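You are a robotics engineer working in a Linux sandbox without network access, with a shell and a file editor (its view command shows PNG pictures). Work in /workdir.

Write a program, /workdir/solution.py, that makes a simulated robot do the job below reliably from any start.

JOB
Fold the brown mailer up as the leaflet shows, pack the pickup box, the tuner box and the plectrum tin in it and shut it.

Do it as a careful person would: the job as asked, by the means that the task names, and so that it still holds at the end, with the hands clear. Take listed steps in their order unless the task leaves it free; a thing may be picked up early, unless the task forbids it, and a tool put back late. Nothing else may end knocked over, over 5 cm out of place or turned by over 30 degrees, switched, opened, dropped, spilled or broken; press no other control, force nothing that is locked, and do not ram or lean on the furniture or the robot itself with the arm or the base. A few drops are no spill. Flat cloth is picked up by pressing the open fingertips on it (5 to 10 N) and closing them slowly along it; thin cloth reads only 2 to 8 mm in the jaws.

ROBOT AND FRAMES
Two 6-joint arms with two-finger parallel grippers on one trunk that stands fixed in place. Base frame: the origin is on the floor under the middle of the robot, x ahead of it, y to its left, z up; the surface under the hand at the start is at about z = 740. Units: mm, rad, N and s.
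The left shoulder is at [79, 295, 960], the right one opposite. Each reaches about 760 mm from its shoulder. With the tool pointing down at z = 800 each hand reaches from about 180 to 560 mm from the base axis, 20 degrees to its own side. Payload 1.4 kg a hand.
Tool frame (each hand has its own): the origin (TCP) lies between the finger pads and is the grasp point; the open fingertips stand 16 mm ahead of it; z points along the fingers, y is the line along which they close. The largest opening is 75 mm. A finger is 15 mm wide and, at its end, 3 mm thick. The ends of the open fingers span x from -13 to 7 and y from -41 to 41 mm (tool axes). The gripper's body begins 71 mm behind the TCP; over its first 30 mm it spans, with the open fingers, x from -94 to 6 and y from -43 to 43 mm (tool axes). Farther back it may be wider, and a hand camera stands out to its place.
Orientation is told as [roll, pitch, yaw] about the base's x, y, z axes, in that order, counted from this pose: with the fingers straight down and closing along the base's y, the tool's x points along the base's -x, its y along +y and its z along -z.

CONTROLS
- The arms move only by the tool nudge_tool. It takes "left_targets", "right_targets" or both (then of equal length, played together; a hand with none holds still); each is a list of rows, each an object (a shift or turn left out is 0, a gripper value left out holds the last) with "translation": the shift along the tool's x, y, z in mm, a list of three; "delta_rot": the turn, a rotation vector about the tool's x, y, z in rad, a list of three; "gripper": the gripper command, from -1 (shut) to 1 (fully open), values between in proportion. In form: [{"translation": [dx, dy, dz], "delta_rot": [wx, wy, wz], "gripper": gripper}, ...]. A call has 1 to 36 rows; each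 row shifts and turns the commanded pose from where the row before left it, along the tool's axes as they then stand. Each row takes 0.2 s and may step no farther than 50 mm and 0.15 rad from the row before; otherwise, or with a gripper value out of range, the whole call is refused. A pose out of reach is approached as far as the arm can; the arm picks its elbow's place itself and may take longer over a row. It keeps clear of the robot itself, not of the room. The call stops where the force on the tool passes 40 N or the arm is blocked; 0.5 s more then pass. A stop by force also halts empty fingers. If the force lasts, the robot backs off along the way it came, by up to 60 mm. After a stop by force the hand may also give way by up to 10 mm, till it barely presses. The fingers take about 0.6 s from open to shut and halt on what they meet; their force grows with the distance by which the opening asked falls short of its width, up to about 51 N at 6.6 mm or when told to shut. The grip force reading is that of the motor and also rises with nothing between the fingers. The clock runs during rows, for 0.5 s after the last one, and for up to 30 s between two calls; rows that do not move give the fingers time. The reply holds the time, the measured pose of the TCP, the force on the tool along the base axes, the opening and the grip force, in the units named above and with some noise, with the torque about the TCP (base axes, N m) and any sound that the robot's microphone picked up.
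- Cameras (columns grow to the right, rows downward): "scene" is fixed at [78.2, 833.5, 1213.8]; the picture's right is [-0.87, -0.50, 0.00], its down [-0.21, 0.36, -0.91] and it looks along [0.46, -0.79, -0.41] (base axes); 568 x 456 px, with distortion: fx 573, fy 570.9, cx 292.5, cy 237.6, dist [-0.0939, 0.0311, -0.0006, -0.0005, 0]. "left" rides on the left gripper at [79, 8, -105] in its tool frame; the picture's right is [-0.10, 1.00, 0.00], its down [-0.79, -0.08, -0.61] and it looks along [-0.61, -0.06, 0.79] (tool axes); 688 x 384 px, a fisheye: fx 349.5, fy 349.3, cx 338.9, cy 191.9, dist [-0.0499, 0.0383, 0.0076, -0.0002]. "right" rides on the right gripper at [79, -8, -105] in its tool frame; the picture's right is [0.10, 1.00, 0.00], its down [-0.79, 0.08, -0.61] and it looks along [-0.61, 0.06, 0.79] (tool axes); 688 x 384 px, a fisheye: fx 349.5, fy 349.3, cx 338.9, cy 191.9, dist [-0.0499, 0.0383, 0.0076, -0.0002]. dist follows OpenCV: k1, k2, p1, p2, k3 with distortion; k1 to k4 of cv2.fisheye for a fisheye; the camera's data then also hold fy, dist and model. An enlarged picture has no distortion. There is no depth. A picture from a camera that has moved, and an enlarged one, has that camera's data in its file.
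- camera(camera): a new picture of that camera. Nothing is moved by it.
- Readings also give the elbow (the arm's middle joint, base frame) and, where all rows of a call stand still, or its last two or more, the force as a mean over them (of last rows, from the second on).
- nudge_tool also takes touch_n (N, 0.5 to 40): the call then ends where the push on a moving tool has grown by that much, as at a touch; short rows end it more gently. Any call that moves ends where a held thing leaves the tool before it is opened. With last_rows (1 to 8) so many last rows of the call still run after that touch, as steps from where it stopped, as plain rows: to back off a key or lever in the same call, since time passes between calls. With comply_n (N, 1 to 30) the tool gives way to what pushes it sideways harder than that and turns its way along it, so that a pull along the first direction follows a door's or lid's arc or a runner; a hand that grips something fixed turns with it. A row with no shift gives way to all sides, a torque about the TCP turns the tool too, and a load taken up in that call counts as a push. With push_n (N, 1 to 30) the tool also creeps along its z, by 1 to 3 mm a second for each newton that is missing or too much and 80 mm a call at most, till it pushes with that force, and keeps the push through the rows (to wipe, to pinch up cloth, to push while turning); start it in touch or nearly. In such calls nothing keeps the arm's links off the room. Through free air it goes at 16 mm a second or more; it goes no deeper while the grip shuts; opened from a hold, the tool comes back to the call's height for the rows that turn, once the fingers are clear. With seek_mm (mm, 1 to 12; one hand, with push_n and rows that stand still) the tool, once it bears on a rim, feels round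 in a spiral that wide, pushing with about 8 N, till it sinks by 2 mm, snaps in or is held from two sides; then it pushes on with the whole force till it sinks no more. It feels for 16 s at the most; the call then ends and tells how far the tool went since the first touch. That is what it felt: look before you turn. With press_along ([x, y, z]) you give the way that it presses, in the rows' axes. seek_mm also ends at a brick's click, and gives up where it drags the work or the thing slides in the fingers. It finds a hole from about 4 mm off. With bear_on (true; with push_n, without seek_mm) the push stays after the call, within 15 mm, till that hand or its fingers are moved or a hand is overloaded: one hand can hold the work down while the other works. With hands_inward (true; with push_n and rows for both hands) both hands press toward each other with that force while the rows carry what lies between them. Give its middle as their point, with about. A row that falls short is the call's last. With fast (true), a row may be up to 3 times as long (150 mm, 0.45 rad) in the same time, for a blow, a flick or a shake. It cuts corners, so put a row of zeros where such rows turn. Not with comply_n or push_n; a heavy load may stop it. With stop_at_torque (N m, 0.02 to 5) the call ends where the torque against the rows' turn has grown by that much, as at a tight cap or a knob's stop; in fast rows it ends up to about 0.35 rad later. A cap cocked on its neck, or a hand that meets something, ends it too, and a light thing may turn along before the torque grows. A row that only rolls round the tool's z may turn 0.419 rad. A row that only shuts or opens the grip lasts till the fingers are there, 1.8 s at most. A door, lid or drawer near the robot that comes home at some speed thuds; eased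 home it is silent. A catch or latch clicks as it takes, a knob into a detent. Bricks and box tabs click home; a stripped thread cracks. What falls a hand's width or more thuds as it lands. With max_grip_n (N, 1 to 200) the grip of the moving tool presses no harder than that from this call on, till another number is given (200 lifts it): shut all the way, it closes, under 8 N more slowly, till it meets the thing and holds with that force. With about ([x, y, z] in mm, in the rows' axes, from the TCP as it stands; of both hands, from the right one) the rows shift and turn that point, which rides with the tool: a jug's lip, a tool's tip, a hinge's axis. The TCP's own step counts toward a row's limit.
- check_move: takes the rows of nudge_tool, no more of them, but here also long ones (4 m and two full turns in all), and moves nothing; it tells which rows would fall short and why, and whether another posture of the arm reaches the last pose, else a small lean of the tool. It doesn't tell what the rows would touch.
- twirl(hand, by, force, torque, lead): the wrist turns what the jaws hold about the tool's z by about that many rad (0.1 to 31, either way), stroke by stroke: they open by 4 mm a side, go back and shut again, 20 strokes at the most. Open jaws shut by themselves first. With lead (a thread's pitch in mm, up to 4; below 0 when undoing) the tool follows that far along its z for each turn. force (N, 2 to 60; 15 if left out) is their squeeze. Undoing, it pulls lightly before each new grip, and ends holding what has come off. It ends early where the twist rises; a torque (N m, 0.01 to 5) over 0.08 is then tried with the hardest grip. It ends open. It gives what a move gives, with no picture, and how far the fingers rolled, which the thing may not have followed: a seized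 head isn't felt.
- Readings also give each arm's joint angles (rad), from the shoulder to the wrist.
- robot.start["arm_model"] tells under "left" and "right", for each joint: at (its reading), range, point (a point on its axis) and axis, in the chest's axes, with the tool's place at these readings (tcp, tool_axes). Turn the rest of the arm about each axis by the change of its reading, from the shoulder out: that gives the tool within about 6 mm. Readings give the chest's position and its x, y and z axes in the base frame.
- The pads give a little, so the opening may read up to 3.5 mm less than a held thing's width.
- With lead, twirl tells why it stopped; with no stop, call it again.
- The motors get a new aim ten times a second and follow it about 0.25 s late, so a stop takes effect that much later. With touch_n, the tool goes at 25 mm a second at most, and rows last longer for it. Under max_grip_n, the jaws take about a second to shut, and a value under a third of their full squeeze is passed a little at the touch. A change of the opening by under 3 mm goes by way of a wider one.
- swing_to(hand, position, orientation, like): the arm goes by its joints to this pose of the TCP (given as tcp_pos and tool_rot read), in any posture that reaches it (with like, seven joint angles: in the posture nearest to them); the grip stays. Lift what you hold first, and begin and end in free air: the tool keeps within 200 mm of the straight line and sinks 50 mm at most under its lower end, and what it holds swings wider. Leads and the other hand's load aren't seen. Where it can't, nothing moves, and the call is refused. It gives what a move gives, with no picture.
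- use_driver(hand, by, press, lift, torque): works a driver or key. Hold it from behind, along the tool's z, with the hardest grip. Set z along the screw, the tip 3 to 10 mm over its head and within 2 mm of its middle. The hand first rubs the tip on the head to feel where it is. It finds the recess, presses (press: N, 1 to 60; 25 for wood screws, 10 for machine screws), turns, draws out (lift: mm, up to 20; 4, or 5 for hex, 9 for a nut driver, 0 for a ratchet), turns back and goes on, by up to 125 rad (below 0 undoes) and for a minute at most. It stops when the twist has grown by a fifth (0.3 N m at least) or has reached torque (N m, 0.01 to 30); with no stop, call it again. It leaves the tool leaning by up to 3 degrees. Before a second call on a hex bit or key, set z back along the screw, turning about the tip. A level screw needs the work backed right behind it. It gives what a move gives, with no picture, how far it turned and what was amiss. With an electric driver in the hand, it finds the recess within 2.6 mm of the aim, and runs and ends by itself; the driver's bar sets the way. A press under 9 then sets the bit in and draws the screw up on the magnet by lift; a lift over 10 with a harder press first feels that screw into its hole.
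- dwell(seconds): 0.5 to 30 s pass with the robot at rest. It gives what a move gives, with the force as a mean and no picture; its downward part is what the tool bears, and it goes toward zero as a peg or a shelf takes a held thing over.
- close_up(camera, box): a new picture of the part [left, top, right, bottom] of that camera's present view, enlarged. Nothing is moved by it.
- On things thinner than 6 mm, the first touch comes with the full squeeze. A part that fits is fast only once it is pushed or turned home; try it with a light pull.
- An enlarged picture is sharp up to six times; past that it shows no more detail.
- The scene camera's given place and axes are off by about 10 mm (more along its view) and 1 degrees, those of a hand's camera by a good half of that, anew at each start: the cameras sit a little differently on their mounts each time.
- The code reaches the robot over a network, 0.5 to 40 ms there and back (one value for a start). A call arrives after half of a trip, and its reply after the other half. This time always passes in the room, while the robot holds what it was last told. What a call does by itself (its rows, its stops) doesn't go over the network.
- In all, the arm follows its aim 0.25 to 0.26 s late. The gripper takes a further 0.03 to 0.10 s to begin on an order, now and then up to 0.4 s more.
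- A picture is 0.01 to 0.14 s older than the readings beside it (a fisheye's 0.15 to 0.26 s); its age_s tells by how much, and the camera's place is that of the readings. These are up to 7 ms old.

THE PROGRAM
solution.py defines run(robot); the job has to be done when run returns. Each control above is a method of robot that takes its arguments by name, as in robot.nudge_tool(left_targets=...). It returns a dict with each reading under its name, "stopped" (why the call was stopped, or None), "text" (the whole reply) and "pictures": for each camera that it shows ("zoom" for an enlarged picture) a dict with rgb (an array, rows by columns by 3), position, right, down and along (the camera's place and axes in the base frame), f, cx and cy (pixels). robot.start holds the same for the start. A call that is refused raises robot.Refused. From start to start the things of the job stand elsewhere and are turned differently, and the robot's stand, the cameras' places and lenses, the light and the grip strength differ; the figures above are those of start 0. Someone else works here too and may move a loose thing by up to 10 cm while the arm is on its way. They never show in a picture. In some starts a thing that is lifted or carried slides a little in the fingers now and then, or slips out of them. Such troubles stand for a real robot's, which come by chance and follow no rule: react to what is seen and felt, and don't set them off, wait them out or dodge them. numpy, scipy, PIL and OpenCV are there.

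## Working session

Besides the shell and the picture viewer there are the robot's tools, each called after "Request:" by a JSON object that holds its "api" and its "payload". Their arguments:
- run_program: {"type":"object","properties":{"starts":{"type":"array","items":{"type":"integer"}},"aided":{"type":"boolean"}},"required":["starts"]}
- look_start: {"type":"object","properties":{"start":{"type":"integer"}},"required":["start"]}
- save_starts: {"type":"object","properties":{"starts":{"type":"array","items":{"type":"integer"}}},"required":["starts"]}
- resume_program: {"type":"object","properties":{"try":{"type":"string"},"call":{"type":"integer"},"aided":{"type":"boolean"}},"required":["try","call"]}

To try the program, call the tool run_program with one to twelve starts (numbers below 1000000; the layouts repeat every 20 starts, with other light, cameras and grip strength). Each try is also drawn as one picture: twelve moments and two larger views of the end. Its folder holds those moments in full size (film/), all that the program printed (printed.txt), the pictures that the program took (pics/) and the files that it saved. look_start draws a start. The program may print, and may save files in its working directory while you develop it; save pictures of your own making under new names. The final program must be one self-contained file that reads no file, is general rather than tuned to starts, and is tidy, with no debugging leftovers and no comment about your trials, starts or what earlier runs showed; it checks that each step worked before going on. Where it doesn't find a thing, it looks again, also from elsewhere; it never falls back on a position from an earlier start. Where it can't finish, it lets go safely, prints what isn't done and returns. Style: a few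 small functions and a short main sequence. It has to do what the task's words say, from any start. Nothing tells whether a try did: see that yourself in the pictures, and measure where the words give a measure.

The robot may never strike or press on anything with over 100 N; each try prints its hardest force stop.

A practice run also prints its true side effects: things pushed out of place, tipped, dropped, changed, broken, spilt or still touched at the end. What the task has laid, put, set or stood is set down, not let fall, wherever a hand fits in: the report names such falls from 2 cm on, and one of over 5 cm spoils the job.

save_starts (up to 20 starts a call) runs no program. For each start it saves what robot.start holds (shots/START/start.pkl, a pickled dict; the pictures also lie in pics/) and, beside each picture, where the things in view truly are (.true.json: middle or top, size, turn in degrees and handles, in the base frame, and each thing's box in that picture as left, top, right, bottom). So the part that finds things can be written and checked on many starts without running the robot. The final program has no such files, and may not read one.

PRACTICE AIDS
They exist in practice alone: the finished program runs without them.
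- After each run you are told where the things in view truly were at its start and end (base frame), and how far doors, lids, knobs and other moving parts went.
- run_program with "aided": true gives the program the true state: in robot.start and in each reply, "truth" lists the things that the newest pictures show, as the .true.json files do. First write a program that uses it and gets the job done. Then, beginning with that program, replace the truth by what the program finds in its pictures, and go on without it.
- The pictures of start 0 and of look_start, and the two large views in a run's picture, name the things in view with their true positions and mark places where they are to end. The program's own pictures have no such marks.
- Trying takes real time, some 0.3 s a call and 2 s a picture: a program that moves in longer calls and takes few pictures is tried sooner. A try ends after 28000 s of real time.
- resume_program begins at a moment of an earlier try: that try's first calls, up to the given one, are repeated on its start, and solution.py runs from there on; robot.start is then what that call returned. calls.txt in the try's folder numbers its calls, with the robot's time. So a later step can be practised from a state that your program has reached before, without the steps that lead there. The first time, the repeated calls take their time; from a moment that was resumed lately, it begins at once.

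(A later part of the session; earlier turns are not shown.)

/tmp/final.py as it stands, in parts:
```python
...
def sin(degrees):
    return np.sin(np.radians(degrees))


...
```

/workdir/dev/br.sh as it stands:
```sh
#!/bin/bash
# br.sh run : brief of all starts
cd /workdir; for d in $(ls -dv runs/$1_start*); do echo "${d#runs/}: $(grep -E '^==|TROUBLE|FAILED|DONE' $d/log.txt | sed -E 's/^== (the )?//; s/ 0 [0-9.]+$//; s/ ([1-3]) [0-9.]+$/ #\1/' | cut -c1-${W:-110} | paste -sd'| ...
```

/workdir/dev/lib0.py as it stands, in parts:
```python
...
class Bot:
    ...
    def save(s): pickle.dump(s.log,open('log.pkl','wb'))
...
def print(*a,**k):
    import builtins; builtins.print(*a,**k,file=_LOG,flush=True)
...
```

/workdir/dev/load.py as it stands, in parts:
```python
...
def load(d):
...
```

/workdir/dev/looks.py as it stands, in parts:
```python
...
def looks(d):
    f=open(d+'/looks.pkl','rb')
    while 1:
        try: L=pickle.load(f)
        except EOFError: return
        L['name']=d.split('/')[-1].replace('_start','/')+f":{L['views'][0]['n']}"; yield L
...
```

```bash
cd /workdir; dev/br.sh 088; echo; awk '/== packing the plectrum tin 0/,0' runs/088_start1001/log.txt | cut -c1-200 | head -60; grep -n "thing\|^pick\|sight plec" runs/088_start1001/log.txt | head -20
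```

```text
088_start116: making room|back wall|front wall|left ears|right ears|right side|left side|packing the pickup box|packing the tuner box|packing the plectrum tin|lid's wings|shutting the lid|DONE 1089.0
088_start217: making room|back wall|front wall|left ears|right ears|right side|left side|packing the pickup box|packing the tuner box|packing the plectrum tin|lid's wings|shutting the lid|DONE 1063.8
088_start319: making room|back wall|front wall|left ears|right ears|right side|left side|packing the pickup box|packing the tuner box|packing the plectrum tin|lid's wings|shutting the lid|DONE 1119.5
088_start1001: making room|back wall|front wall|left ears|right ears|right side|left side|packing the pickup box|packing the tuner box|packing the plectrum tin|TROUBLE the plectrum tin could not be taken up|packing the plectrum tin #1|TROUBLE the plectrum tin could not be taken up|packing the plectrum tin #2|TROUBLE the plectrum tin could not be taken up|FAILED it does not come out as it should 1199.1
088_start2003: making room|back wall|front wall|left ears|right ears|right side|left side|packing the pickup box|packing the tuner box|packing the plectrum tin|lid's wings|shutting the lid|DONE 1103.4
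088_start3005: making room|back wall|front wall|left ears|right ears|right side|left side|packing the pickup box|packing the tuner box|packing the plectrum tin|lid's wings|shutting the lid|DONE 1091.9
088_start40007: making room|back wall|front wall|left ears|right ears|right side|left side|packing the pickup box|packing the tuner box|packing the plectrum tin|TROUBLE stopped in row 14 (right hand): the arm was blocked; the commanded pose is now the measured one|packing the plectrum tin #1|lid's wings|shutting the lid|DONE 1117.3
088_start50009: making room|back wall|front wall|left ears|left ears #1|right ears|right side|left side|packing the pickup box|packing the tuner box|packing the plectrum tin|lid's wings|shutting the lid|DONE 1146.2
088_start60011: making room|back wall|front wall|TROUBLE stopped in row 8 (left hand): the force on the tool passed its limit at 40 N (the readings are from af|front wall #1|left ears|right ears|right side|left side|packing the pickup box|packing the tuner box|packing the plectrum tin|lid's wings|shutting the lid|DONE 1111.4
088_start700012: making room|back wall|front wall|left ears|right ears|right side|left side|packing the pickup box|packing the pickup box #1|packing the tuner box|packing the plectrum tin|lid's wings|shutting the lid|DONE 1069.2
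088_start800014: making room|back wall|front wall|left ears|right ears|right side|left side|packing the pickup box|packing the tuner box|packing the plectrum tin|lid's wings|lid's wings #1|TROUBLE the right hand cannot reach [ 526. -148.  873.]|lid's wings #2|TROUBLE the right hand cannot reach [ 511. -162.  876.]|FAILED it does not come out as it should 1002.6
088_start900015: making room|back wall|front wall|left ears|right ears|right side|left side|packing the pickup box|packing the tuner box|packing the plectrum tin|lid's wings|shutting the lid|DONE 1093.4

== packing the plectrum tin 0 894.3
pick plectrum tin -1 0 18 12 3.4
   sight plectrum tin 89.8 [ 530.3 -265.   135.2] true [ 526.8 -264.   135.2] z748.0 t0
[395] r:140,-222,49 e0,1,1 F1,0,0 w70 pt@508,-201,748,227,0
[397]pic pt@499,-175,748,228,0
   sight plectrum tin 66.7 [ 504.6 -186.2  137.5] true [ 501.9 -183.6  137.2] z748.0 t0
pick plectrum tin -1 0 0 12 37.8
   sight plectrum tin 43.1 [ 427.3 -627.8   88. ] true [ 501.9 -183.6  137.2] z748.0 t0
pick plectrum tin -1 0 0 12 37.9
   sight plectrum tin 45.5 [ 436.4 -624.2  178.6] true [ 501.9 -183.6  137.2] z748.0 t0
pick plectrum tin -1 0 0 12 37.9
   sight plectrum tin 44.6 [ 429.6 -628.1   88.5] true [ 501.9 -183.6  137.2] z748.0 t0
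pick plectrum tin -1 0 0 12 37.9
   sight plectrum tin 44.8 [ 427.3 -634.9   88. ] true [ 501.9 -183.6  137.2] z748.0 t0
pick plectrum tin -1 0 0 12 37.9
   sight plectrum tin 44.6 [ 427.7 -628.8   88.7] true [ 501.9 -183.6  137.2] z748.0 t0
TROUBLE the plectrum tin could not be taken up
[451] l:-58,237,241 e2,-3,-60 F-1,0,-1 w75 
   FAR 5 left [ 331.3  211.7 1073.9] 34.6 [0.2 0.1 1.4 1.5 1.5 0.3]
   STOP None []
[459]look [384.  -32.5  -1.3] q32 | err [-1.   0.4  0.5] lfe:89
== packing the plectrum tin 1 993.0
pick plectrum tin -1 0 0 12 37.9
   sight plectrum tin 44.6 [ 429.2 -628.8   89.3] true [ 501.9 -183.6  137.2] z748.0 t0
pick plectrum tin -1 0 0 12 37.8
   sight plectrum tin 42.4 [ 428.3 -630.8   89.9] true [ 501.9 -183.6  137.2] z748.0 t0
pick plectrum tin -1 0 0 12 37.9
   sight plectrum tin 46.2 [ 427.4 -630.    90.8] true [ 501.9 -183.6  137.2] z748.0 t0
pick plectrum tin -1 0 0 12 37.8
   sight plectrum tin 40.9 [ 426.9 -635.7   90.4] true [ 501.9 -183.6  137.2] z748.0 t0
pick plectrum tin -1 0 0 12 37.9
   sight plectrum tin 40.9 [ 426.8 -632.    89.1] true [ 501.9 -183.6  137.2] z748.0 t0
pick plectrum tin -1 0 0 12 37.9
   sight plectrum tin 41.5 [ 427.9 -626.9   87.8] true [ 501.9 -183.6  137.2] z748.0 t0
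TROUBLE the plectrum tin could not be taken up
[522] l:-61,239,243 e1,-3,-59 F-1,0,-0 w75 
   FAR 5 left [ 329.6  213.3 1074.9] 34.6 [0.2 0.1 1.4 1.5 1.5 0.3]
   STOP None []
[530]look [383.5 -32.5  -1.3] q33 | err [-1.5  0.4  0.5] lfe:89
== packing the plectrum tin 2 1096.0
pick plectrum tin -1 0 0 12 37.9
   sight plectrum tin 40.0 [ 437.6 -621.2   -2.9] true [ 501.9 -183.6  137.2] z748.0 t0
pick plectrum tin -1 0 0 12 37.9
   sight plectrum tin 42.4 [ 427.5 -633.9   88.9] true [ 501.9 -183.6  137.2] z748.0 t0
pick plectrum tin -1 0 0 12 37.9
   sight plectrum tin 43.1 [ 426.9 -626.1   89.5] true [ 501.9 -183.6  137.2] z748.0 t0
pick plectrum tin -1 0 0 12 37.9
   sight plectrum tin 43.9 [ 428.4 -632.2   90.5] true [ 501.9 -183.6  137.2] z748.0 t0
pick plectrum tin -1 0 0 12 37.8
   sight plectrum tin 43.1 [ 428.5 -630.    88.8] true [ 501.9 -183.6  137.2] z748.0 t0
pick plectrum tin -1 0 0 12 37.9
   sight plectrum tin 43.1 [ 427.7 -625.9   88.1] true [ 501.9 -183.6  137.2] z748.0 t0
TROUBLE the plectrum tin could not be taken up
[593] l:-64,239,240 e-1,-2,-61 F-1,-0,-2 w75 
   FAR 5 left [ 327.9  212.3 1073.6] 33.9 [0.2 0.1 1.4 1.5 1.5 0.3]
   STOP None []
[601]look [383.5 -33.5  -1.3] q33 | err [-1.5 -0.6  0.5] lfe:89
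FAILED it does not come out as it should 1199.1
20:   thing pickup box [438.4 186.8  38.6] true [ 439.1  184.3 -141.8] z749.0 t0
21:   thing tuner box [ 383.3 -304.    98.2] true [ 382.2 -303.   -81.8] z748.0 t0
22:   thing plectrum tin [ 514.6 -240.1   56.9] true [ 510.1 -238.8 -123.8] z748.0 t0
24:pick tuner box -1 3 0 12 -0.9
34:pick pickup box 1 0 0 12 -2.3
43:pick plectrum tin -1 0 0 12 -1.6
44:   sight plectrum tin 83.7 [ 512.4 -238.6   56.9] true [ 510.1 -238.8 -123.8] z748.0 t0
45:   sight plectrum tin 83.7 [ 512.2 -238.9   57.3] true [ 510.1 -238.8 -123.8] z748.0 t0
52:   sight plectrum tin 91.8 [ 530.1 -266.3  135.4] true [ 526.8 -264.   135.2] z748.0 t0
190:pick pickup box 1 0 0 12 -2.9
203:pick tuner box -1 0 0 12 -2.9
216:pick plectrum tin -1 0 18 12 3.4
217:   sight plectrum tin 89.8 [ 530.3 -265.   135.2] true [ 526.8 -264.   135.2] z748.0 t0
220:   sight plectrum tin 66.7 [ 504.6 -186.2  137.5] true [ 501.9 -183.6  137.2] z748.0 t0
221:pick plectrum tin -1 0 0 12 37.8
222:   sight plectrum tin 43.1 [ 427.3 -627.8   88. ] true [ 501.9 -183.6  137.2] z748.0 t0
223:pick plectrum tin -1 0 0 12 37.9
224:   sight plectrum tin 45.5 [ 436.4 -624.2  178.6] true [ 501.9 -183.6  137.2] z748.0 t0
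225:pick plectrum tin -1 0 0 12 37.9
226:   sight plectrum tin 44.6 [ 429.6 -628.1   88.5] true [ 501.9 -183.6  137.2] z748.0 t0
```

```bash
cd /workdir; awk '/== packing the plectrum tin 0/,0' runs/088_start800014/log.txt | cut -c1-220 | head -70; ls runs/088_start800014
```

```text
== packing the plectrum tin 0 840.2
pick plectrum tin -1 2 0 32 0.2
   sight plectrum tin 92.5 [ 649.1 -281.3  154.6] true [ 645.6 -275.2  -25. ] z748.0 t0
   sight plectrum tin 94.3 [ 649.9 -281.   154.5] true [ 645.6 -275.2  -25. ] z748.0 t0
[357]grasped r:257,-266,5 e2,1,-0 F0,-0,1 w38 pt@648,-287,748,64,0
[358]lifted r:253,-267,35 e-2,0,-8 F0,-0,-1 w38 pt@645,-288,777,64,1
[360]over r:-1,-4,90 e-2,-4,-2 F-1,-0,-0 w38 pt@387,-37,834,182,20
[361]in r:11,-1,60 e0,-1,-0 F-1,-0,0 w38 pt@399,-32,804,181,17
[362]set r:13,1,45 e-0,1,-0 F1,1,2 w38 tb@403,-29,769,1,0 pt@401,-31,790,181,12
[363] r:16,3,47 e2,3,2 F-0,-0,1 w48 pt@403,-30,786,182,0
[364]left r:11,-12,68 e2,4,-2 F-2,-0,-2 w48 
   packed plectrum tin 62.7 [14.4  2.4 93. ] true [396.4 -21.3  93. ] z786.0 t0
[374]look [384.5 -22.5   1.7] q31 f=89 | err [ 0.1 -1.  -0.3] rw:-68
== the lid's wings 0 882.4
[375]behind r:97,-117,111 e1,-2,-4 F2,0,-1 w40 
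[376]round r:56,-41,125 e-1,1,6 F1,-0,-0 w16 bm@389,-20,741,6,0 pb@405,-20,752,6,0 tb@402,-18,769,6,0 pt@402,-19,786,187,0
[377]squeezed r:59,-39,124 e-2,0,5 F-1,-0,-0 w0 
   N 45.8
[380]look [383.  -10.5   7.3] q30 f=93 | err [0.9 1.  0.4] rw:-69
[382]gripped l:62,98,117 e-1,1,-2 F-0,1,1 w2 bm@391,-21,742,6,0 pb@405,-21,752,5,0 tb@402,-19,770,6,0 pt@402,-20,786,186,0 llw=0 l=-1
[383]bent l:52,94,118 e-1,0,-2 F-2,1,-0 w2 bm@397,-25,742,10,0 pb@411,-24,752,9,0 tb@408,-23,770,9,0 pt@407,-23,786,189,0 llw=29 rwt=89
[384]let go l:24,143,144 e-1,-1,-6 F2,-0,-1 w44 bm@397,-25,741,10,0 tb@408,-23,769,9,0 l=-5 llw=22 bw=85
[385]behind l:94,115,109 e-2,0,-6 F0,0,-2 w40 
[386]round l:57,43,119 e-0,1,-0 F-1,0,1 w18 bm@381,-54,741,19,0 pb@394,-51,752,18,0 tb@391,-50,769,19,0 pt@391,-51,786,199,0
[387]squeezed l:61,40,120 e0,0,1 F-1,0,0 w0 
   N 39.9
[389]off l:64,142,119 e-0,-1,0 F-2,-2,0 w55 r:64,-141,125 e-1,2,6 F-4,2,1 w55 bm@394,-62,741,36,0 pb@403,-55,752,33,0 tb@400,-54,769,32,0 pt@400,-55,786,212,0
[394]look [387.  -52.5  36.7] q9 q27 f=89 b=87 l=-9 lw=23 rw=97 | err [-0.1  1.3 -0.3] rw:-68
== the lid's wings 1 948.2
[394]behind r:-148,-47,174 e-203,95,60 F-0,-1,0 w75 
   FAR 4 right [ 526.  -147.6  872.7] 39.1 [ 0.1  1.1  0.8  1.5  0.6 -1.6]
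   STOP None []
TROUBLE the right hand cannot reach [ 526. -148.  873.]
[406]look [388.  -54.   36.7] q29 lw=19 rw=74 | err [-0.2 -0.5 -0.3] rw:-68
== the lid's wings 2 989.7
[406]behind r:-171,-85,171 e-208,60,53 F0,-0,-0 w75 
   FAR 3 right [ 511.4 -161.6  876.3] 30.8 [ 0.1  1.1  0.8  1.5  0.6 -1.6]
   STOP None []
TROUBLE the right hand cannot reach [ 511. -162.  876.]
[418]look [387.5 -53.   37. ] q28 | err [-0.   0.6  0. ] rw:-68
FAILED it does not come out as it should 1002.6
calls.txt
film
film.png
log.txt
looks.pkl
pics
printed.txt
s395_trouble.png
s407_trouble.png
s419_end.png
solution.py
```

```bash
cd /workdir; grep -E "^==|look" runs/088_start800014/log.txt | cut -c1-170 | tail -32; for d in runs/088_start*; do echo $d $(grep -oE "\| err .*" $d/log.txt | sed -E 's/\| err \[[^]]*\]//' | tr ' ' '\n' | grep -v '^$' | sort | uniq -c | awk '{printf "%s(%s) ",$2,$1}'); done; ls runs/088_start1001/pics | sed -n '70,100p' | tr '\n' ' '
```

```text
[129]look [382. -18.   0.] q31 f=10 rw=2 | err [-0.3  0.6  0. ]
[135]look [379.5 -18.    1.3] q32 f=14 b=31 lw=26 | err [ 0.2 -0.4 -0.6]
[152]look [379. -19.   1.] q30 b=85 l=-2 rw=3 | err [-0.3 -0.4  0. ] l:-11 lbe:-25
== the front wall 0 286.8
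[167]look [382.  -19.5   2.3] q30 f=82 b=71 l=-6 lw=29 | err [ 0.6  0.1 -0.6] lbe:-25 rbe:-26
== the left ears 0 346.3
[172]look [383.  -17.5   2.7] q33 b=74 l=-9 | err [ 1.8  2.  -0.3] lbe:-25 rbe:-26
[189]look [382.5 -20.5   2.3] q31 f=68 b=79 lfe=94 lbe=88 | err [0.1 0.1 0.4] rbe:-25
== the right ears 0 441.9
[194]look [382.5 -22.    2.3] q31 b=76 l=-4 rw=-4 | err [ 0.1 -1.4  0.4] rbe:-25
[211]look [382.  -19.5   2.3] q32 b=65 l=-9 lw=25 rfe=92 rbe=85 | err [-0.3  0.1 -0.6]
== the right side 0 536.5
[217]look [380.5 -19.5   2.3] q37 f=91 b=70 | err [-0.9  0.1  0.4]
[224]look [382.  -15.    4.3] q35 b=83 | err [-1.2  0.6  0.4] rw:-69
[254]look [386.  -15.    2.7] q32 ro=86 rt=89 ri=89 | err [ 0.8  1.5 -0.3] rw:-69
== the left side 0 645.3
[260]look [385.  -15.    2.3] q34 | err [1.8 2.5 0.4] rw:-69
[267]look [384.5 -17.    2.3] q35 b=92 l=-6 lw=8 rw=0 | err [1.2 0.5 0.4] rw:-69
[297]look [386.  -22.    1.7] q32 b=83 lo=90 lt=87 li=87 lw=15 rw=-4 | err [ 0.6 -0.5 -0.3] rw:-68
== packing the pickup box 0 753.5
[322]look [384.5 -21.5   2. ] q31 f=92 | err [0.1 0.  0. ] rw:-68
== packing the tuner box 0 794.8
[348]look [384.5 -22.    2. ] q31 lw=18 rw=141 | err [ 0.1 -0.5  0. ] rw:-68
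== packing the plectrum tin 0 840.2
[374]look [384.5 -22.5   1.7] q31 f=89 | err [ 0.1 -1.  -0.3] rw:-68
== the lid's wings 0 882.4
[380]look [383.  -10.5   7.3] q30 f=93 | err [0.9 1.  0.4] rw:-69
[394]look [387.  -52.5  36.7] q9 q27 f=89 b=87 l=-9 lw=23 rw=97 | err [-0.1  1.3 -0.3] rw:-68
== the lid's wings 1 948.2
[406]look [388.  -54.   36.7] q29 lw=19 rw=74 | err [-0.2 -0.5 -0.3] rw:-68
== the lid's wings 2 989.7
[418]look [387.5 -53.   37. ] q28 | err [-0.   0.6  0. ] rw:-68
runs/088_start1001 lbe:-11(3) lfe:89(6) rbe:-10(2) rbe:-11(3) rw:41(1) rw:42(1) rw:43(1) rw:45(1)
runs/088_start116 lbe:-12(2) lbe:-15(1) lfe:90(10) rbe:-11(2) rbe:-12(3) rw:172(1) rw:43(1) rw:44(3)
runs/088_start2003 lbe:-11(3) lfe:89(3) lfe:90(5) lt:94(3) rbe:-11(5) rfe:89(6) rfe:90(7) rw:172(1) rw:42(1) rw:43(1) rw:44(1) rw:45(1)
runs/088_start217 l:-1(1) lbe:-11(3) lfe:89(9) lfe:90(1) lt:93(1) lt:94(2) rbe:-11(5) rw:172(1) rw:42(2) rw:43(1) rw:45(1)
runs/088_start3005 lbe:-12(3) lw:44(1) lw:45(1) rbe:-12(3) rbe:-8(2) rw:172(1)
runs/088_start319 lbe:-13(2) lbe:-18(1) rbe:-12(2) rbe:-13(3) rfe:89(11) rfe:90(2) rw:172(1) rw:42(1) rw:43(1) rw:44(1) rw:45(1)
runs/088_start40007 l:-0(1) l:-1(1) lbe:-10(3) li:86(2) li:88(8) li:89(1) lt:91(8) lt:92(1) lt:93(1) lt:94(1) lw:103(1) lw:43(2) lw:44(1) lw:45(1) rbe:-10(3) rbe:-8(2) rfe:89(3) rfe:90(11) rw:172(1)
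runs/088_start50009 lbe:-14(2) lbe:-18(1) lfe:95(2) lt:93(1) lt:94(2) lw:103(1) rbe:-14(6) rbe:-15(1) rw:103(1) rw:172(1) rw:42(1) rw:43(1) rw:44(1) rw:45(1)
runs/088_start60011 l:-11(1) lbe:-19(6) lbe:-22(1) lfe:89(6) lfe:90(4) lt:94(2) lw:43(1) lw:44(2) rbe:-20(8) rbe:-28(1) rw:172(1)
runs/088_start700012 lbe:-11(3) lfe:89(3) lfe:90(6) lt:94(3) rbe:-10(2) rbe:-11(3) rw:172(1) rw:42(1) rw:44(2)
runs/088_start800014 l:-11(1) lbe:-25(3) lw:42(1) lw:45(1) rbe:-25(2) rbe:-26(2) rw:-68(7) rw:-69(5)
runs/088_start900015 lbe:-10(3) lw:103(1) lw:43(1) lw:44(1) rbe:-10(3) rbe:-8(2) rw:172(1)
139_right.png 151_right.json 151_right.png 156_left.json 156_left.png 158_right.json 158_right.png 176_left.json 176_left.png 180_left.json 180_left.png 201_left.json 201_left.png 206_left.json 206_left.png 210_left.json 210_left.png 212_right.json 212_right.png 229_left.json 229_left.png 231_right.json 231_right.png 246_left.json 246_left.png 248_right.json 248_right.png 254_left.json 254_left.png 271_left.json 271_left.png 
```

```bash
cd /workdir; awk '/== the right ears 0/,/== the left side 0/' runs/088_start800014/log.txt | cut -c1-200 | sed -n '8,24p'; echo; grep -hE "around|\]flat" runs/088_start*/log.txt | cut -c1-150; grep -E "^\[(1[0-9][0-9])\]" runs/088_start800014/log.txt | grep -E "rlw|lw=" | cut -c1-220
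```

```text
[211]look [382.  -19.5   2.3] q32 b=65 l=-9 lw=25 rfe=92 rbe=85 | err [-0.3  0.1 -0.6]
== the right side 0 536.5
[213]grip l:-53,38,47 e-1,-2,3 F-0,-0,-0 w2 bm@388,-28,742,2,0 fw=89 bw=71
[214]hold l:-56,43,41 e-4,3,-3 F-2,0,20 w2 bm@388,-28,741,1,0
[215] r:-92,-167,170 e-0,-0,0 F1,0,-0 w75 bm@388,-28,742,1,0
[217]look [380.5 -19.5   2.3] q37 f=91 b=70 | err [-0.9  0.1  0.4]
[218]around r:99,-83,128 e28,-14,15 F3,-4,5 w75 bm@388,-26,741,2,0 rlw=-59 l=-21 bw=77
[219]flat r:44,-68,114 e-3,2,0 F0,-0,-0 w0 bm@390,-23,742,4,0 rlw=-69 l=-11 bw=90
[221]off r:62,-143,188 e-3,2,-0 F-1,-0,-0 w40 bm@390,-23,742,3,0 bw=84
[222] r:-93,-166,171 e-1,1,1 F1,-0,-0 w75 bm@390,-24,742,3,0
[224]look [382.  -15.    4.3] q35 b=83 | err [-1.2  0.6  0.4] rw:-69
[227]in r:-27,-218,10 e1,2,2 F-1,-6,3 w24 
[228]pried r:-31,-162,96 e-3,11,4 F2,-0,0 w24 riw=17
[229]let r:-27,-225,17 e1,1,3 F-0,-0,1 w24 
[230] r:-26,-182,57 e2,-2,-4 F1,-1,-2 w24 riw=27 rwt=7 row=13
[231]pinch r:-26,-190,51 e-0,-3,-2 F-1,-1,-0 w2 bm@390,-23,742,3,0 fw=91
[232]carried r:-25,-126,107 e0,-5,-1 F2,0,-0 w2 bm@390,-23,742,3,1 row=58

[263]around r:65,-68,118 e2,2,5 F2,0,-1 w75 
[264]flat r:49,-69,115 e2,1,2 F1,-0,-1 w3 rlw=0 l=1 bw=91
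[306]around l:51,69,117 e1,-1,3 F-1,1,1 w74 
[307]flat l:50,70,112 e2,0,-1 F1,-1,0 w2 bw=89
[253]around r:61,-70,118 e-2,1,5 F-3,-1,1 w75 
[254]flat r:48,-71,113 e-0,0,-0 F2,0,0 w3 rlw=-2 l=-2 bw=93
[295]around l:51,68,116 e1,-1,2 F-0,1,0 w75 
[296]flat l:49,69,113 e2,-1,-0 F3,1,-1 w2 l=0 bw=91
[263]around r:66,-69,117 e1,1,4 F-2,-1,1 w75 
[264]flat r:50,-70,112 e2,-1,-2 F1,-1,0 w3 rlw=1 bw=90
[306]around l:52,70,117 e2,0,3 F0,0,0 w74 
[307]flat l:50,70,114 e3,0,0 F2,-1,0 w2 l=2 bw=90
[246]around r:74,-69,116 e3,1,4 F-0,0,1 w75 
[247]flat r:49,-69,112 e2,1,-1 F1,-1,-0 w3 rlw=1 bw=90
[288]around l:52,70,118 e3,0,4 F-3,-0,2 w75 bm@387,25,742,0,0
[289]flat l:51,69,116 e3,-0,2 F1,-0,0 w2 bm@387,25,741,0,0 l=3 bw=88
[253]around r:75,-70,114 e2,-0,2 F1,-1,1 w75 
[254]flat r:51,-71,113 e3,-1,-1 F2,-1,0 w2 l=1 bw=91
[295]around l:52,69,122 e3,-1,7 F0,-0,0 w74 
[296]flat l:51,68,116 e3,-2,3 F1,-1,1 w2 llw=0 l=3 bw=88
[271]around r:61,-72,117 e0,-2,3 F1,-0,0 w75 bm@382,68,742,-1,0
[272]flat r:50,-73,112 e2,-3,-2 F1,-0,0 w3 rlw=-1 l=-1 bw=92
[313]around l:52,70,117 e3,0,2 F-0,0,1 w74 
[314]flat l:50,71,113 e2,1,-0 F4,1,-2 w2 bm@381,67,742,0,0 l=0 bw=91
[233]around r:74,-71,113 e3,-1,1 F1,-0,1 w75 
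[234]flat r:49,-70,114 e2,-0,0 F2,-0,-1 w2 bw=92
[276]around l:52,67,119 e2,-3,5 F2,0,0 w74 
[277]flat l:50,67,117 e3,-3,4 F1,-0,0 w2 llw=0 l=3 bw=88
[272]around r:62,-76,115 e-1,-1,2 F-0,-1,1 w75 
[273]flat r:49,-77,112 e0,-2,-2 F1,0,-0 w2 rlw=-6 l=-1 bw=93
[314]around l:51,71,115 e2,1,1 F1,-0,1 w75 
[315]flat l:49,71,111 e2,1,-3 F1,0,-1 w2 bm@394,78,742,-5,1 l=-1 bw=91
[255]around r:70,-66,113 e1,4,-0 F-1,1,1 w75 bm@396,58,742,0,0 l=-12 bw=73
[256]flat r:47,-70,113 e-1,0,-1 F2,-0,-0 w2 bm@396,58,742,0,1 l=-4 bw=93
[297]around l:51,70,119 e2,0,5 F1,1,0 w74 bm@399,59,741,1,0
[298]flat l:49,70,114 e1,-0,0 F1,1,-0 w2 bm@399,58,742,1,1 llw=-0 fw=91 l=-1
[223]around r:67,-71,117 e0,-1,4 F-3,-0,1 w75 
[224]flat r:48,-71,116 e0,-1,2 F1,-2,-0 w3 bm@381,-27,742,0,0 rlw=0 bw=91
[266]around l:50,70,118 e0,-0,4 F1,0,-0 w75 
[267]flat l:51,70,115 e3,-0,1 F1,-1,0 w2 l=3 bw=89
[218]around r:99,-83,128 e28,-14,15 F3,-4,5 w75 bm@388,-26,741,2,0 rlw=-59 l=-21 bw=77
[219]flat r:44,-68,114 e-3,2,0 F0,-0,-0 w0 bm@390,-23,742,4,0 rlw=-69 l=-11 bw=90
[261]around l:51,70,121 e2,-0,7 F2,-0,1 w74 
[262]flat l:48,70,119 e0,-0,5 F2,1,1 w2 llw=1 l=0 bw=91
[235]around r:73,-69,113 e-2,1,1 F-3,0,2 w75 
[236]flat r:48,-69,113 e1,1,-0 F-0,-0,0 w2 bw=91
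[277]around l:51,71,116 e1,1,2 F-0,1,2 w74 
[278]flat l:50,70,113 e2,0,-0 F2,0,1 w2 llw=1 l=2 bw=90
[104]dragged l:162,133,34 e-1,-7,6 F-7,3,2 w2 bm@355,-27,745,-1,2 llw=43
[109]hold r:-85,-39,5 e-1,-1,-1 F-0,-0,18 w20 bm@356,-27,744,-1,2 llw=44 fw=2 l=-2
[112] r:-87,-39,12 e-3,-1,-4 F-1,-0,-1 w20 bm@352,-25,758,0,16 llw=43 fw=15 l=-0
[116]hold r:-30,-28,2 e-4,-0,-2 F-0,0,21 w20 bm@355,-25,741,-1,0 llw=44 row=1 bw=5 l=-4
[125]look [345.5 -17.5   1.3] q33 f=15 b=40 lw=43 | err [-0.8 -0.3  0.4]
[126]dragged l:166,100,106 e-3,-4,5 F-1,0,1 w2 bm@388,-27,744,-1,2 llw=42 bw=39
[130] l:108,146,132 e3,-3,2 F1,0,-1 w56 bm@386,-26,741,1,0 llw=27 bw=33
[135]look [379.5 -18.    1.3] q32 f=14 b=31 lw=26 | err [ 0.2 -0.4 -0.6]
[167]look [382.  -19.5   2.3] q30 f=82 b=71 l=-6 lw=29 | err [ 0.6  0.1 -0.6] lbe:-25 rbe:-26
[178]ear l:45,69,34 e1,7,-6 F-3,3,0 w0 lbe=149 bw=75 llw=44 l=-13
[180]off l:39,168,67 e1,-0,-4 F-0,0,1 w0 bm@389,-29,741,1,0 bw=81 llw=27 lbe=89
```

```bash
cd /workdir; ls runs/088_start800014/pics | grep png | tr '\n' ' '; echo; ls runs/088_start1001/pics | grep png | sort -n | tail -n +50 | head -30 | tr '\n' ' '; sed -n '215,226p' runs/088_start800014/calls.txt | cut -c1-200
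```

```text
000_left.png 000_right.png 000_scene.png 005_left.png 010_right.png 015_left.png 018_left.png 022_left.png 026_left.png 031_right.png 034_right.png 038_right.png 041_right.png 045_right.png 048_right.png 052_right.png 058_left.png 060_right.png 064_left.png 066_right.png 069_left.png 072_right.png 075_left.png 077_right.png 082_left.png 086_left.png 098_left.png 103_left.png 105_right.png 124_right.png 128_right.png 149_right.png 154_right.png 158_left.png 160_right.png 178_left.png 180_right.png 195_left.png 197_right.png 203_left.png 220_left.png 222_right.png 228_right.png 245_left.png 247_right.png 254_right.png 262_right.png 292_left.png 294_right.png 300_left.png 308_left.png 337_left.png 339_right.png 344_left.png 347_left.png 359_left.png 363_left.png 365_right.png 370_right.png 373_right.png 386_right.png 390_left.png 392_right.png 397_right.png 400_right.png 413_right.png 417_left.png 419_right.png 426_left.png 439_left.png 441_right.png 442_zoom.png 451_left.png 454_right.png 455_zoom.png 464_left.png 466_right.png 467_zoom.png 
271_left.png 273_right.png 279_right.png 296_left.png 298_right.png 304_right.png 312_right.png 342_left.png 344_right.png 350_left.png 358_left.png 385_left.png 387_right.png 391_left.png 394_left.png 407_left.png 411_left.png 413_right.png 417_right.png 420_right.png 433_right.png 437_left.png 439_right.png 443_right.png 446_right.png 451_right.png 454_left.png 456_right.png 461_right.png 465_left.png 215 547.3 s nudge_tool
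216 548.5 s dwell
217 548.5 s camera
218 553.7 s nudge_tool
219 555.9 s nudge_tool
220 571.4 s dwell
221 573.3 s nudge_tool
222 577.3 s nudge_tool
223 578.6 s dwell
224 578.6 s camera
225 581.3 s nudge_tool
226 582.6 s nudge_tool
```

```bash
cd /workdir; awk '/== the front wall 0/,/== the left ears 0/' runs/088_start60011/log.txt | cut -c1-190 | head -16; echo ---; awk '/== the front wall 0/,/== the left ears 0/' runs/087_start62/log.txt | cut -c1-190 | head -14; echo ---; awk '/== packing the plectrum tin 0/,/== the lid/' runs/088_start40007/log.txt | cut -c1-190 | head -22; echo ---; awk '/== packing the pickup box 0/,/== packing the tuner/' runs/088_start700012/log.txt | cut -c1-190 | head -24; echo ---;  awk '/== the left ears 0/,/== the right ears/' runs/088_start50009/log.txt | cut -c1-190 | head -22
```

```text
== the front wall 0 293.8
[158] l:28,6,16 e-1,0,1 F-3,1,2 w0 bw=78 rbe=-26
[159]hold l:22,10,2 e-7,4,-2 F1,0,24 w0 bm@384,52,741,1,0 bw=75
[161]a45 r:-65,-21,52 e6,6,3 F-4,0,-1 w45 fw=51 rbe=-24
[162]front r:-55,-46,57 e0,0,0 F-0,0,-0 w24 bm@408,59,745,4,4 bw=77 fw=43 lbe=-19 rbe=-20
   STOP stopped in row 8 (left hand): the force on the tool passed its limit at 40 N (the readings are from after the stop); the commanded pose is now the measured one ['stops so far: 1, the
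TROUBLE stopped in row 8 (left hand): the force on the tool passed its limit at 40 N (the readings are from after the stop); the commanded pose is now the mea
[164] l:33,0,11 e0,0,-0 F1,-1,2 w0 bm@409,59,745,4,4
[165] l:21,30,28 e-11,6,-9 F0,-1,-2 w0 bm@411,61,746,6,5 fw=40
[167] r:-49,-48,58 e5,0,1 F-1,-1,-1 w38 bm@413,61,741,7,0 fw=38
[174]look [407.   62.5   7.3] q12 q33 f=37 b=77 l=-13 lw=22 rw=-1 | err [-0.6 -1.1 -0.1] lbe:-19 rbe:-20
== the front wall 1 326.2
[175] r:62,-68,112 e-2,-0,-3 F1,-0,0 w60 bm@409,68,741,7,0 bw=78
[176]gripped r:61,-68,114 e-2,-0,-0 F-1,-0,0 w2 bm@416,68,742,7,1 l=-7 bw=89
[179]look [411.   71.5   7.3] q35 f=34 b=90 l=-9 | err [ 0.7  0.7 -0.1] lbe:-19 rbe:-20
[180]dragged r:19,-90,114 e1,1,-1 F3,-0,-0 w2 bm@393,60,742,0,0 l=-9 bw=92
---
== the front wall 0 297.3
[159] l:27,6,17 e-2,0,2 F-3,-0,1 w0 bw=78 rbe=-25
[160]hold l:21,9,3 e-8,3,-1 F4,3,23 w0 bw=76
[162]a45 r:-89,-23,26 e0,0,0 F0,-0,-0 w52 bm@370,80,741,1,0
   STOP stopped in row 8 (left hand): the force on the tool passed its limit at 40 N (the readings are from after the stop); the commanded pose is now the measured one ['stops so far: 1, the
TROUBLE stopped in row 8 (left hand): the force on the tool passed its limit at 40 N (the readings are from after the stop); the commanded pose is now the mea
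[167] r:-87,-22,27 e2,0,1 F-1,0,-0 w66 bm@371,80,741,1,0 fw=12
[174]look [375.  81.   1.] q35 b=73 l=-7 rw=-3 | err [-1.2 -0.2  0.4] lbe:-21 rbe:-24
== the front wall 1 327.3
[176]hold l:22,11,2 e-6,5,-1 F3,1,23 w0 
[178]a45 r:-77,-21,49 e-6,6,1 F-5,1,0 w45 fw=41 rbe=-23
[179]front r:-54,-32,66 e0,0,0 F-0,-1,0 w24 bm@398,89,746,3,5 fw=47 lbe=-18 rbe=-19
   STOP stopped in row 7 (left hand): the force on the tool passed its limit at 40 N (the readings are from after the stop); the commanded pose is now the measured one ['stops so far: 2, the
TROUBLE stopped in row 7 (left hand): the force on the tool passed its limit at 40 N (the readings are from after the stop); the commanded pose is now the mea
---
== packing the plectrum tin 0 852.4
pick plectrum tin -1 0 -18 32 11.6
   sight plectrum tin 87.3 [ 666.7 -202.2   70.7] true [ 657.5 -204.4 -109.5] z748.0 t0
pick plectrum tin -1 3 0 32 2.1
   sight plectrum tin 92.5 [ 666.8 -206.8   71.1] true [ 657.5 -204.4 -109.5] z748.0 t0
   sight plectrum tin 92.6 [ 667.1 -205.9   70.1] true [ 657.5 -204.4 -109.5] z748.0 t0
[375]grasped r:286,-202,6 e-1,1,1 F0,1,0 w58 
[376]lifted r:282,-202,35 e-4,1,-8 F4,1,-1 w58 pt@668,-205,775,-19,1
[377]aside r:211,-179,51 e1,1,6 F-7,-0,-1 w58 pt@576,-183,771,90,4
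[378]set r:207,-180,5 e-3,-0,-2 F6,0,4 w58 pt@591,-180,748,90,1
[379] r:208,-180,5 e-2,0,-1 F-1,-0,0 w68 pt@593,-180,748,90,0
[380]left r:207,-196,23 e-3,0,-8 F-3,1,0 w68 
   FAR 1 right [ 590.  -238.3  836.3] 11.2 [ 0.   1.2  0.5  1.3  1.  -1.5]
   sight plectrum tin 49.1 [ 608.  -164.4  172.8] true [ 577.7 -179.7   -0.5] z748.0 t0
[384] l:-55,261,209 e0,0,0 F0,0,-0 w75 r:-45,-216,211 e0,0,0 F2,0,1 w75 
   STOP stopped in row 14 (right hand): the arm was blocked; the commanded pose is now the measured one ['stops so far: 1', 'stopped in row 14 (right hand): the arm was blocked; the commande
TROUBLE stopped in row 14 (right hand): the arm was blocked; the commanded pose is now the measured one
   FAR 3 left [ 327.6  268.4 1074.7] 24.8 [0.  0.1 1.4 1.5 1.5 0. ]
   FAR 3 right [ 334.9 -226.4 1076.6] 18.1 [0.2 0.1 1.3 1.5 1.5 0.2]
[396]look [381.   -1.5  -0.7] q33 | err [ 0.8 -1.5 -0.2] lt:91 li:88 rfe:90
== packing the plectrum tin 1 906.1
pick plectrum tin -1 2 0 12 -2.9
---
== packing the pickup box 0 758.5
pick pickup box 1 0 0 12 -2.9
   sight pickup box 100.0 [496.9 195.3  -0.8] true [496.2 193.8 179. ] z749.0 t0
   sight pickup box 100.0 [497.  196.6  -0.5] true [496.2 193.8 179. ] z749.0 t0
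[310]grasped l:108,239,3 e-0,4,-1 F-1,-1,1 w43 pb@496,208,749,270,0
[311]lifted l:108,239,37 e-0,5,-6 F-0,-0,-0 w44 pb@494,209,749,270,0
   [312] left the tool
[313]over l:-0,4,90 e-2,0,0 F-1,1,0 w0 
   packed pickup box 0.0  true [494.3 199.8 179. ] z749.0 t0
[322]look [380.5 -35.5  -1. ] q35 | err [ 0.5 -0.3  0. ] lfe:89
== packing the pickup box 1 792.3
pick pickup box 1 0 0 12 -2.9
   sight pickup box 100.0 [494.4 202.3  -0.7] true [494.3 199.8 179. ] z749.0 t0
   sight pickup box 100.0 [494.1 202.4  -0.7] true [494.3 199.8 179. ] z749.0 t0
[331]grasped l:104,240,3 e-1,0,-1 F-1,-1,0 w43 
[332]lifted l:103,241,34 e-3,1,-8 F-0,-0,-1 w43 pb@492,211,779,270,1
[333]over l:0,9,83 e-1,3,-6 F-1,1,-1 w43 pb@382,-22,829,179,19
[334]in l:11,6,45 e-0,1,0 F-4,3,-0 w43 pb@391,-27,791,180,16
[335]set l:12,4,10 e-3,-1,3 F-1,0,2 w43 pb@393,-29,757,180,12
[336] l:15,4,12 e1,-1,4 F-0,1,0 w53 bm@383,-28,741,0,0 pb@395,-29,752,180,0
[337]left l:9,9,37 e0,-2,0 F-1,-0,-1 w53 
   packed pickup box 97.0 [12.8 -2.3 89.9] true [391.  -36.4  89. ] z752.0 t0
[347]look [378.5 -36.   -0.7] q35 | err [-0.5 -0.9  0.4] lfe:90
== packing the tuner box 0 832.3
---
== the left ears 0 398.4
[205]hold r:-7,-37,2 e-6,-5,-1 F-1,0,22 w56 
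[208]look [378.5  84.5  -0.7] q34 | err [-2.2  0.9  0.1] lbe:-14 rbe:-14
[210]ear l:-56,58,39 e-11,-3,-2 F1,2,1 w0 lfe=158 fw=57
[212]off l:-38,166,68 e1,-2,-2 F1,0,-1 w0 fw=65 lfe=95
[213] l:86,118,30 e4,-0,-0 F2,0,-1 w0 lbe=-12
[214]ear l:62,80,33 e17,17,-7 F-2,6,0 w0 bm@390,79,741,-6,0 pb@503,300,749,90,0 lbe=94 bw=75 llw=12
[216]off l:39,166,68 e0,-2,-2 F-1,-1,-1 w0 bm@391,78,741,-6,0 pb@505,300,749,91,0 bw=80 lbe=55 llw=-1
[225]look [387.   78.5  -5.7] q31 f=67 b=78 l=-3 lfe=86 lbe=52 | err [-0.7 -0.2  0.1] lfe:95 rbe:-14
== the left ears 1 495.0
[227]hold r:-2,-36,2 e-2,-4,-2 F0,0,19 w56 
[230]look [386.  79.  -6.] q31 | err [-1.7  0.2 -0.2] lfe:95 rbe:-14
[232]ear l:52,59,44 e7,-3,3 F-1,1,0 w0 lbe=154 bw=67
[234]off l:39,166,72 e0,-2,1 F-3,-2,0 w0 lbe=92
[243]look [387.   78.   -5.7] q30 f=65 b=65 lfe=96 lbe=92 | err [-0.6 -0.7  0.1] rbe:-14
== the right ears 0 556.8
```

View /workdir/runs/088_start1001/pics/420_right.png

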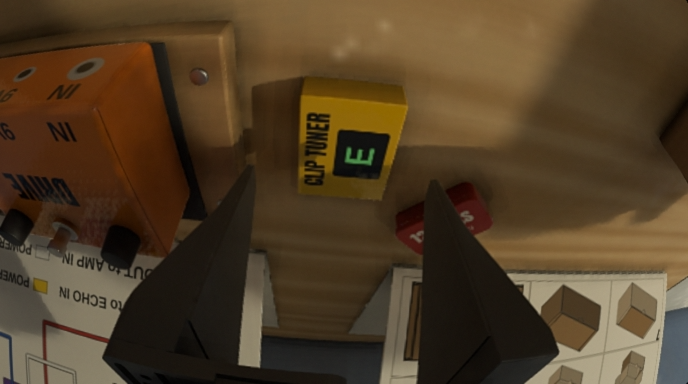

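```bash
cd /workdir; ls runs/088_start1001/pics | grep png | sort -n | awk -F_ '$1>455 && $1<500' | tr '\n' ' '; python3 - <<'E'
from PIL import Image
import glob
fs=[f for f in sorted(glob.glob('/workdir/runs/088_start1001/pics/*_right.png')) if 445<int(f.split('/')[-1][:3])<485][:9]
print([f[-13:] for f in fs])
W=Image.new('RGB',(3*460,3*257))
for i,f in enumerate(fs): W.paste(Image.open(f).resize((460,257)),(i%3*460,i//3*257))
W.save('/tmp/m.png')
E
```

```text
456_right.png 461_right.png 465_left.png 467_right.png 472_right.png 475_left.png 477_right.png 482_right.png 485_left.png 487_right.png 492_right.png 495_left.png 497_right.png ['446_right.png', '451_right.png', '456_right.png', '461_right.png', '467_right.png', '472_right.png', '477_right.png', '482_right.png']
```

View /tmp/m.png

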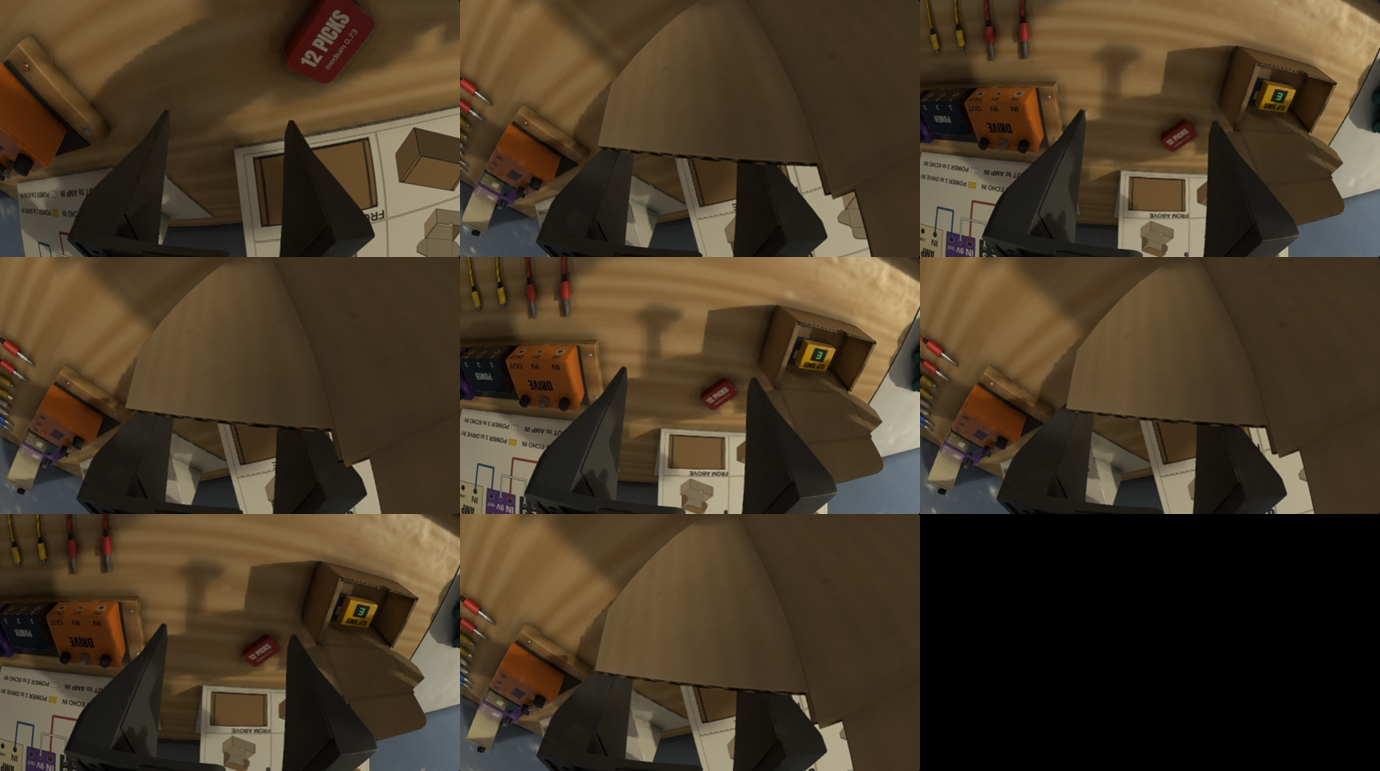

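```bash
cd /workdir; cat > dev/u1.py <<'E'
import pickle,glob,numpy as np
for d in sorted(glob.glob('/workdir/runs/088_start*')):
    L=[]
    with open(d+'/looks.pkl','rb') as f:
        while 1:
            try: L.append(pickle.load(f))
            except EOFError: break
    o=[]
    for n in('right','left'):
        r=[l for l in L if l['job']==f'the {n} side'][0]; a=r['out'][1]; t=r['true'][1]
        st=np.clip(a['back']+5,65,85); s=lambda x:np.sin(np.radians(x))
        o.append(f"{n[0]} b{a['back']:.0f}/{t['back']:.0f} l{a['lid']:.0f}/{t['lid']:.0f} w{a[n+' wing']:.0f}/{t[n+' wing']:.0f} -> {112*s(st-a['back'])-55*s(a['lid'])-29*s(a[n+' wing']):.0f}")
    print(d[-11:],*o,sep='   ')
E
python3 dev/u1.py
```

```text
8_start1001   r b73/73 l-2/-1 w31/34 -> -3   l b82/83 l2/1 w-3/0 -> 5
88_start116   r b73/74 l-4/-5 w26/30 -> 1   l b85/85 l-3/-3 w0/0 -> 3
8_start2003   r b72/73 l0/-1 w29/32 -> -4   l b82/83 l3/1 w-2/1 -> 4
88_start217   r b69/72 l3/-1 w30/32 -> -8   l b82/83 l2/1 w-3/1 -> 5
8_start3005   r b68/69 l0/-1 w-2/1 -> 11   l b84/85 l1/1 w32/34 -> -14
88_start319   r b74/74 l-6/-5 w30/33 -> 1   l b84/85 l-2/-4 w-3/0 -> 5
_start40007   r b69/68 l-4/-1 w-3/0 -> 15   l b85/85 l0/0 w33/33 -> -16
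_start50009   r b73/74 l-4/-6 w28/31 -> -0   l b84/85 l-2/-4 w-3/-0 -> 5
_start60011   r b70/71 l-13/-13 w-2/-0 -> 23   l b90/90 l-10/-9 w24/25 -> -12
start700012   r b71/72 l0/-1 w31/34 -> -5   l b83/84 l1/1 w-1/0 -> 3
start800014   r b70/71 l-11/-12 w-4/-1 -> 22   l b84/84 l-11/-11 w28/27 -> -1
start900015   r b67/68 l-1/-1 w-3/0 -> 12   l b85/85 l1/0 w29/32 -> -15
```

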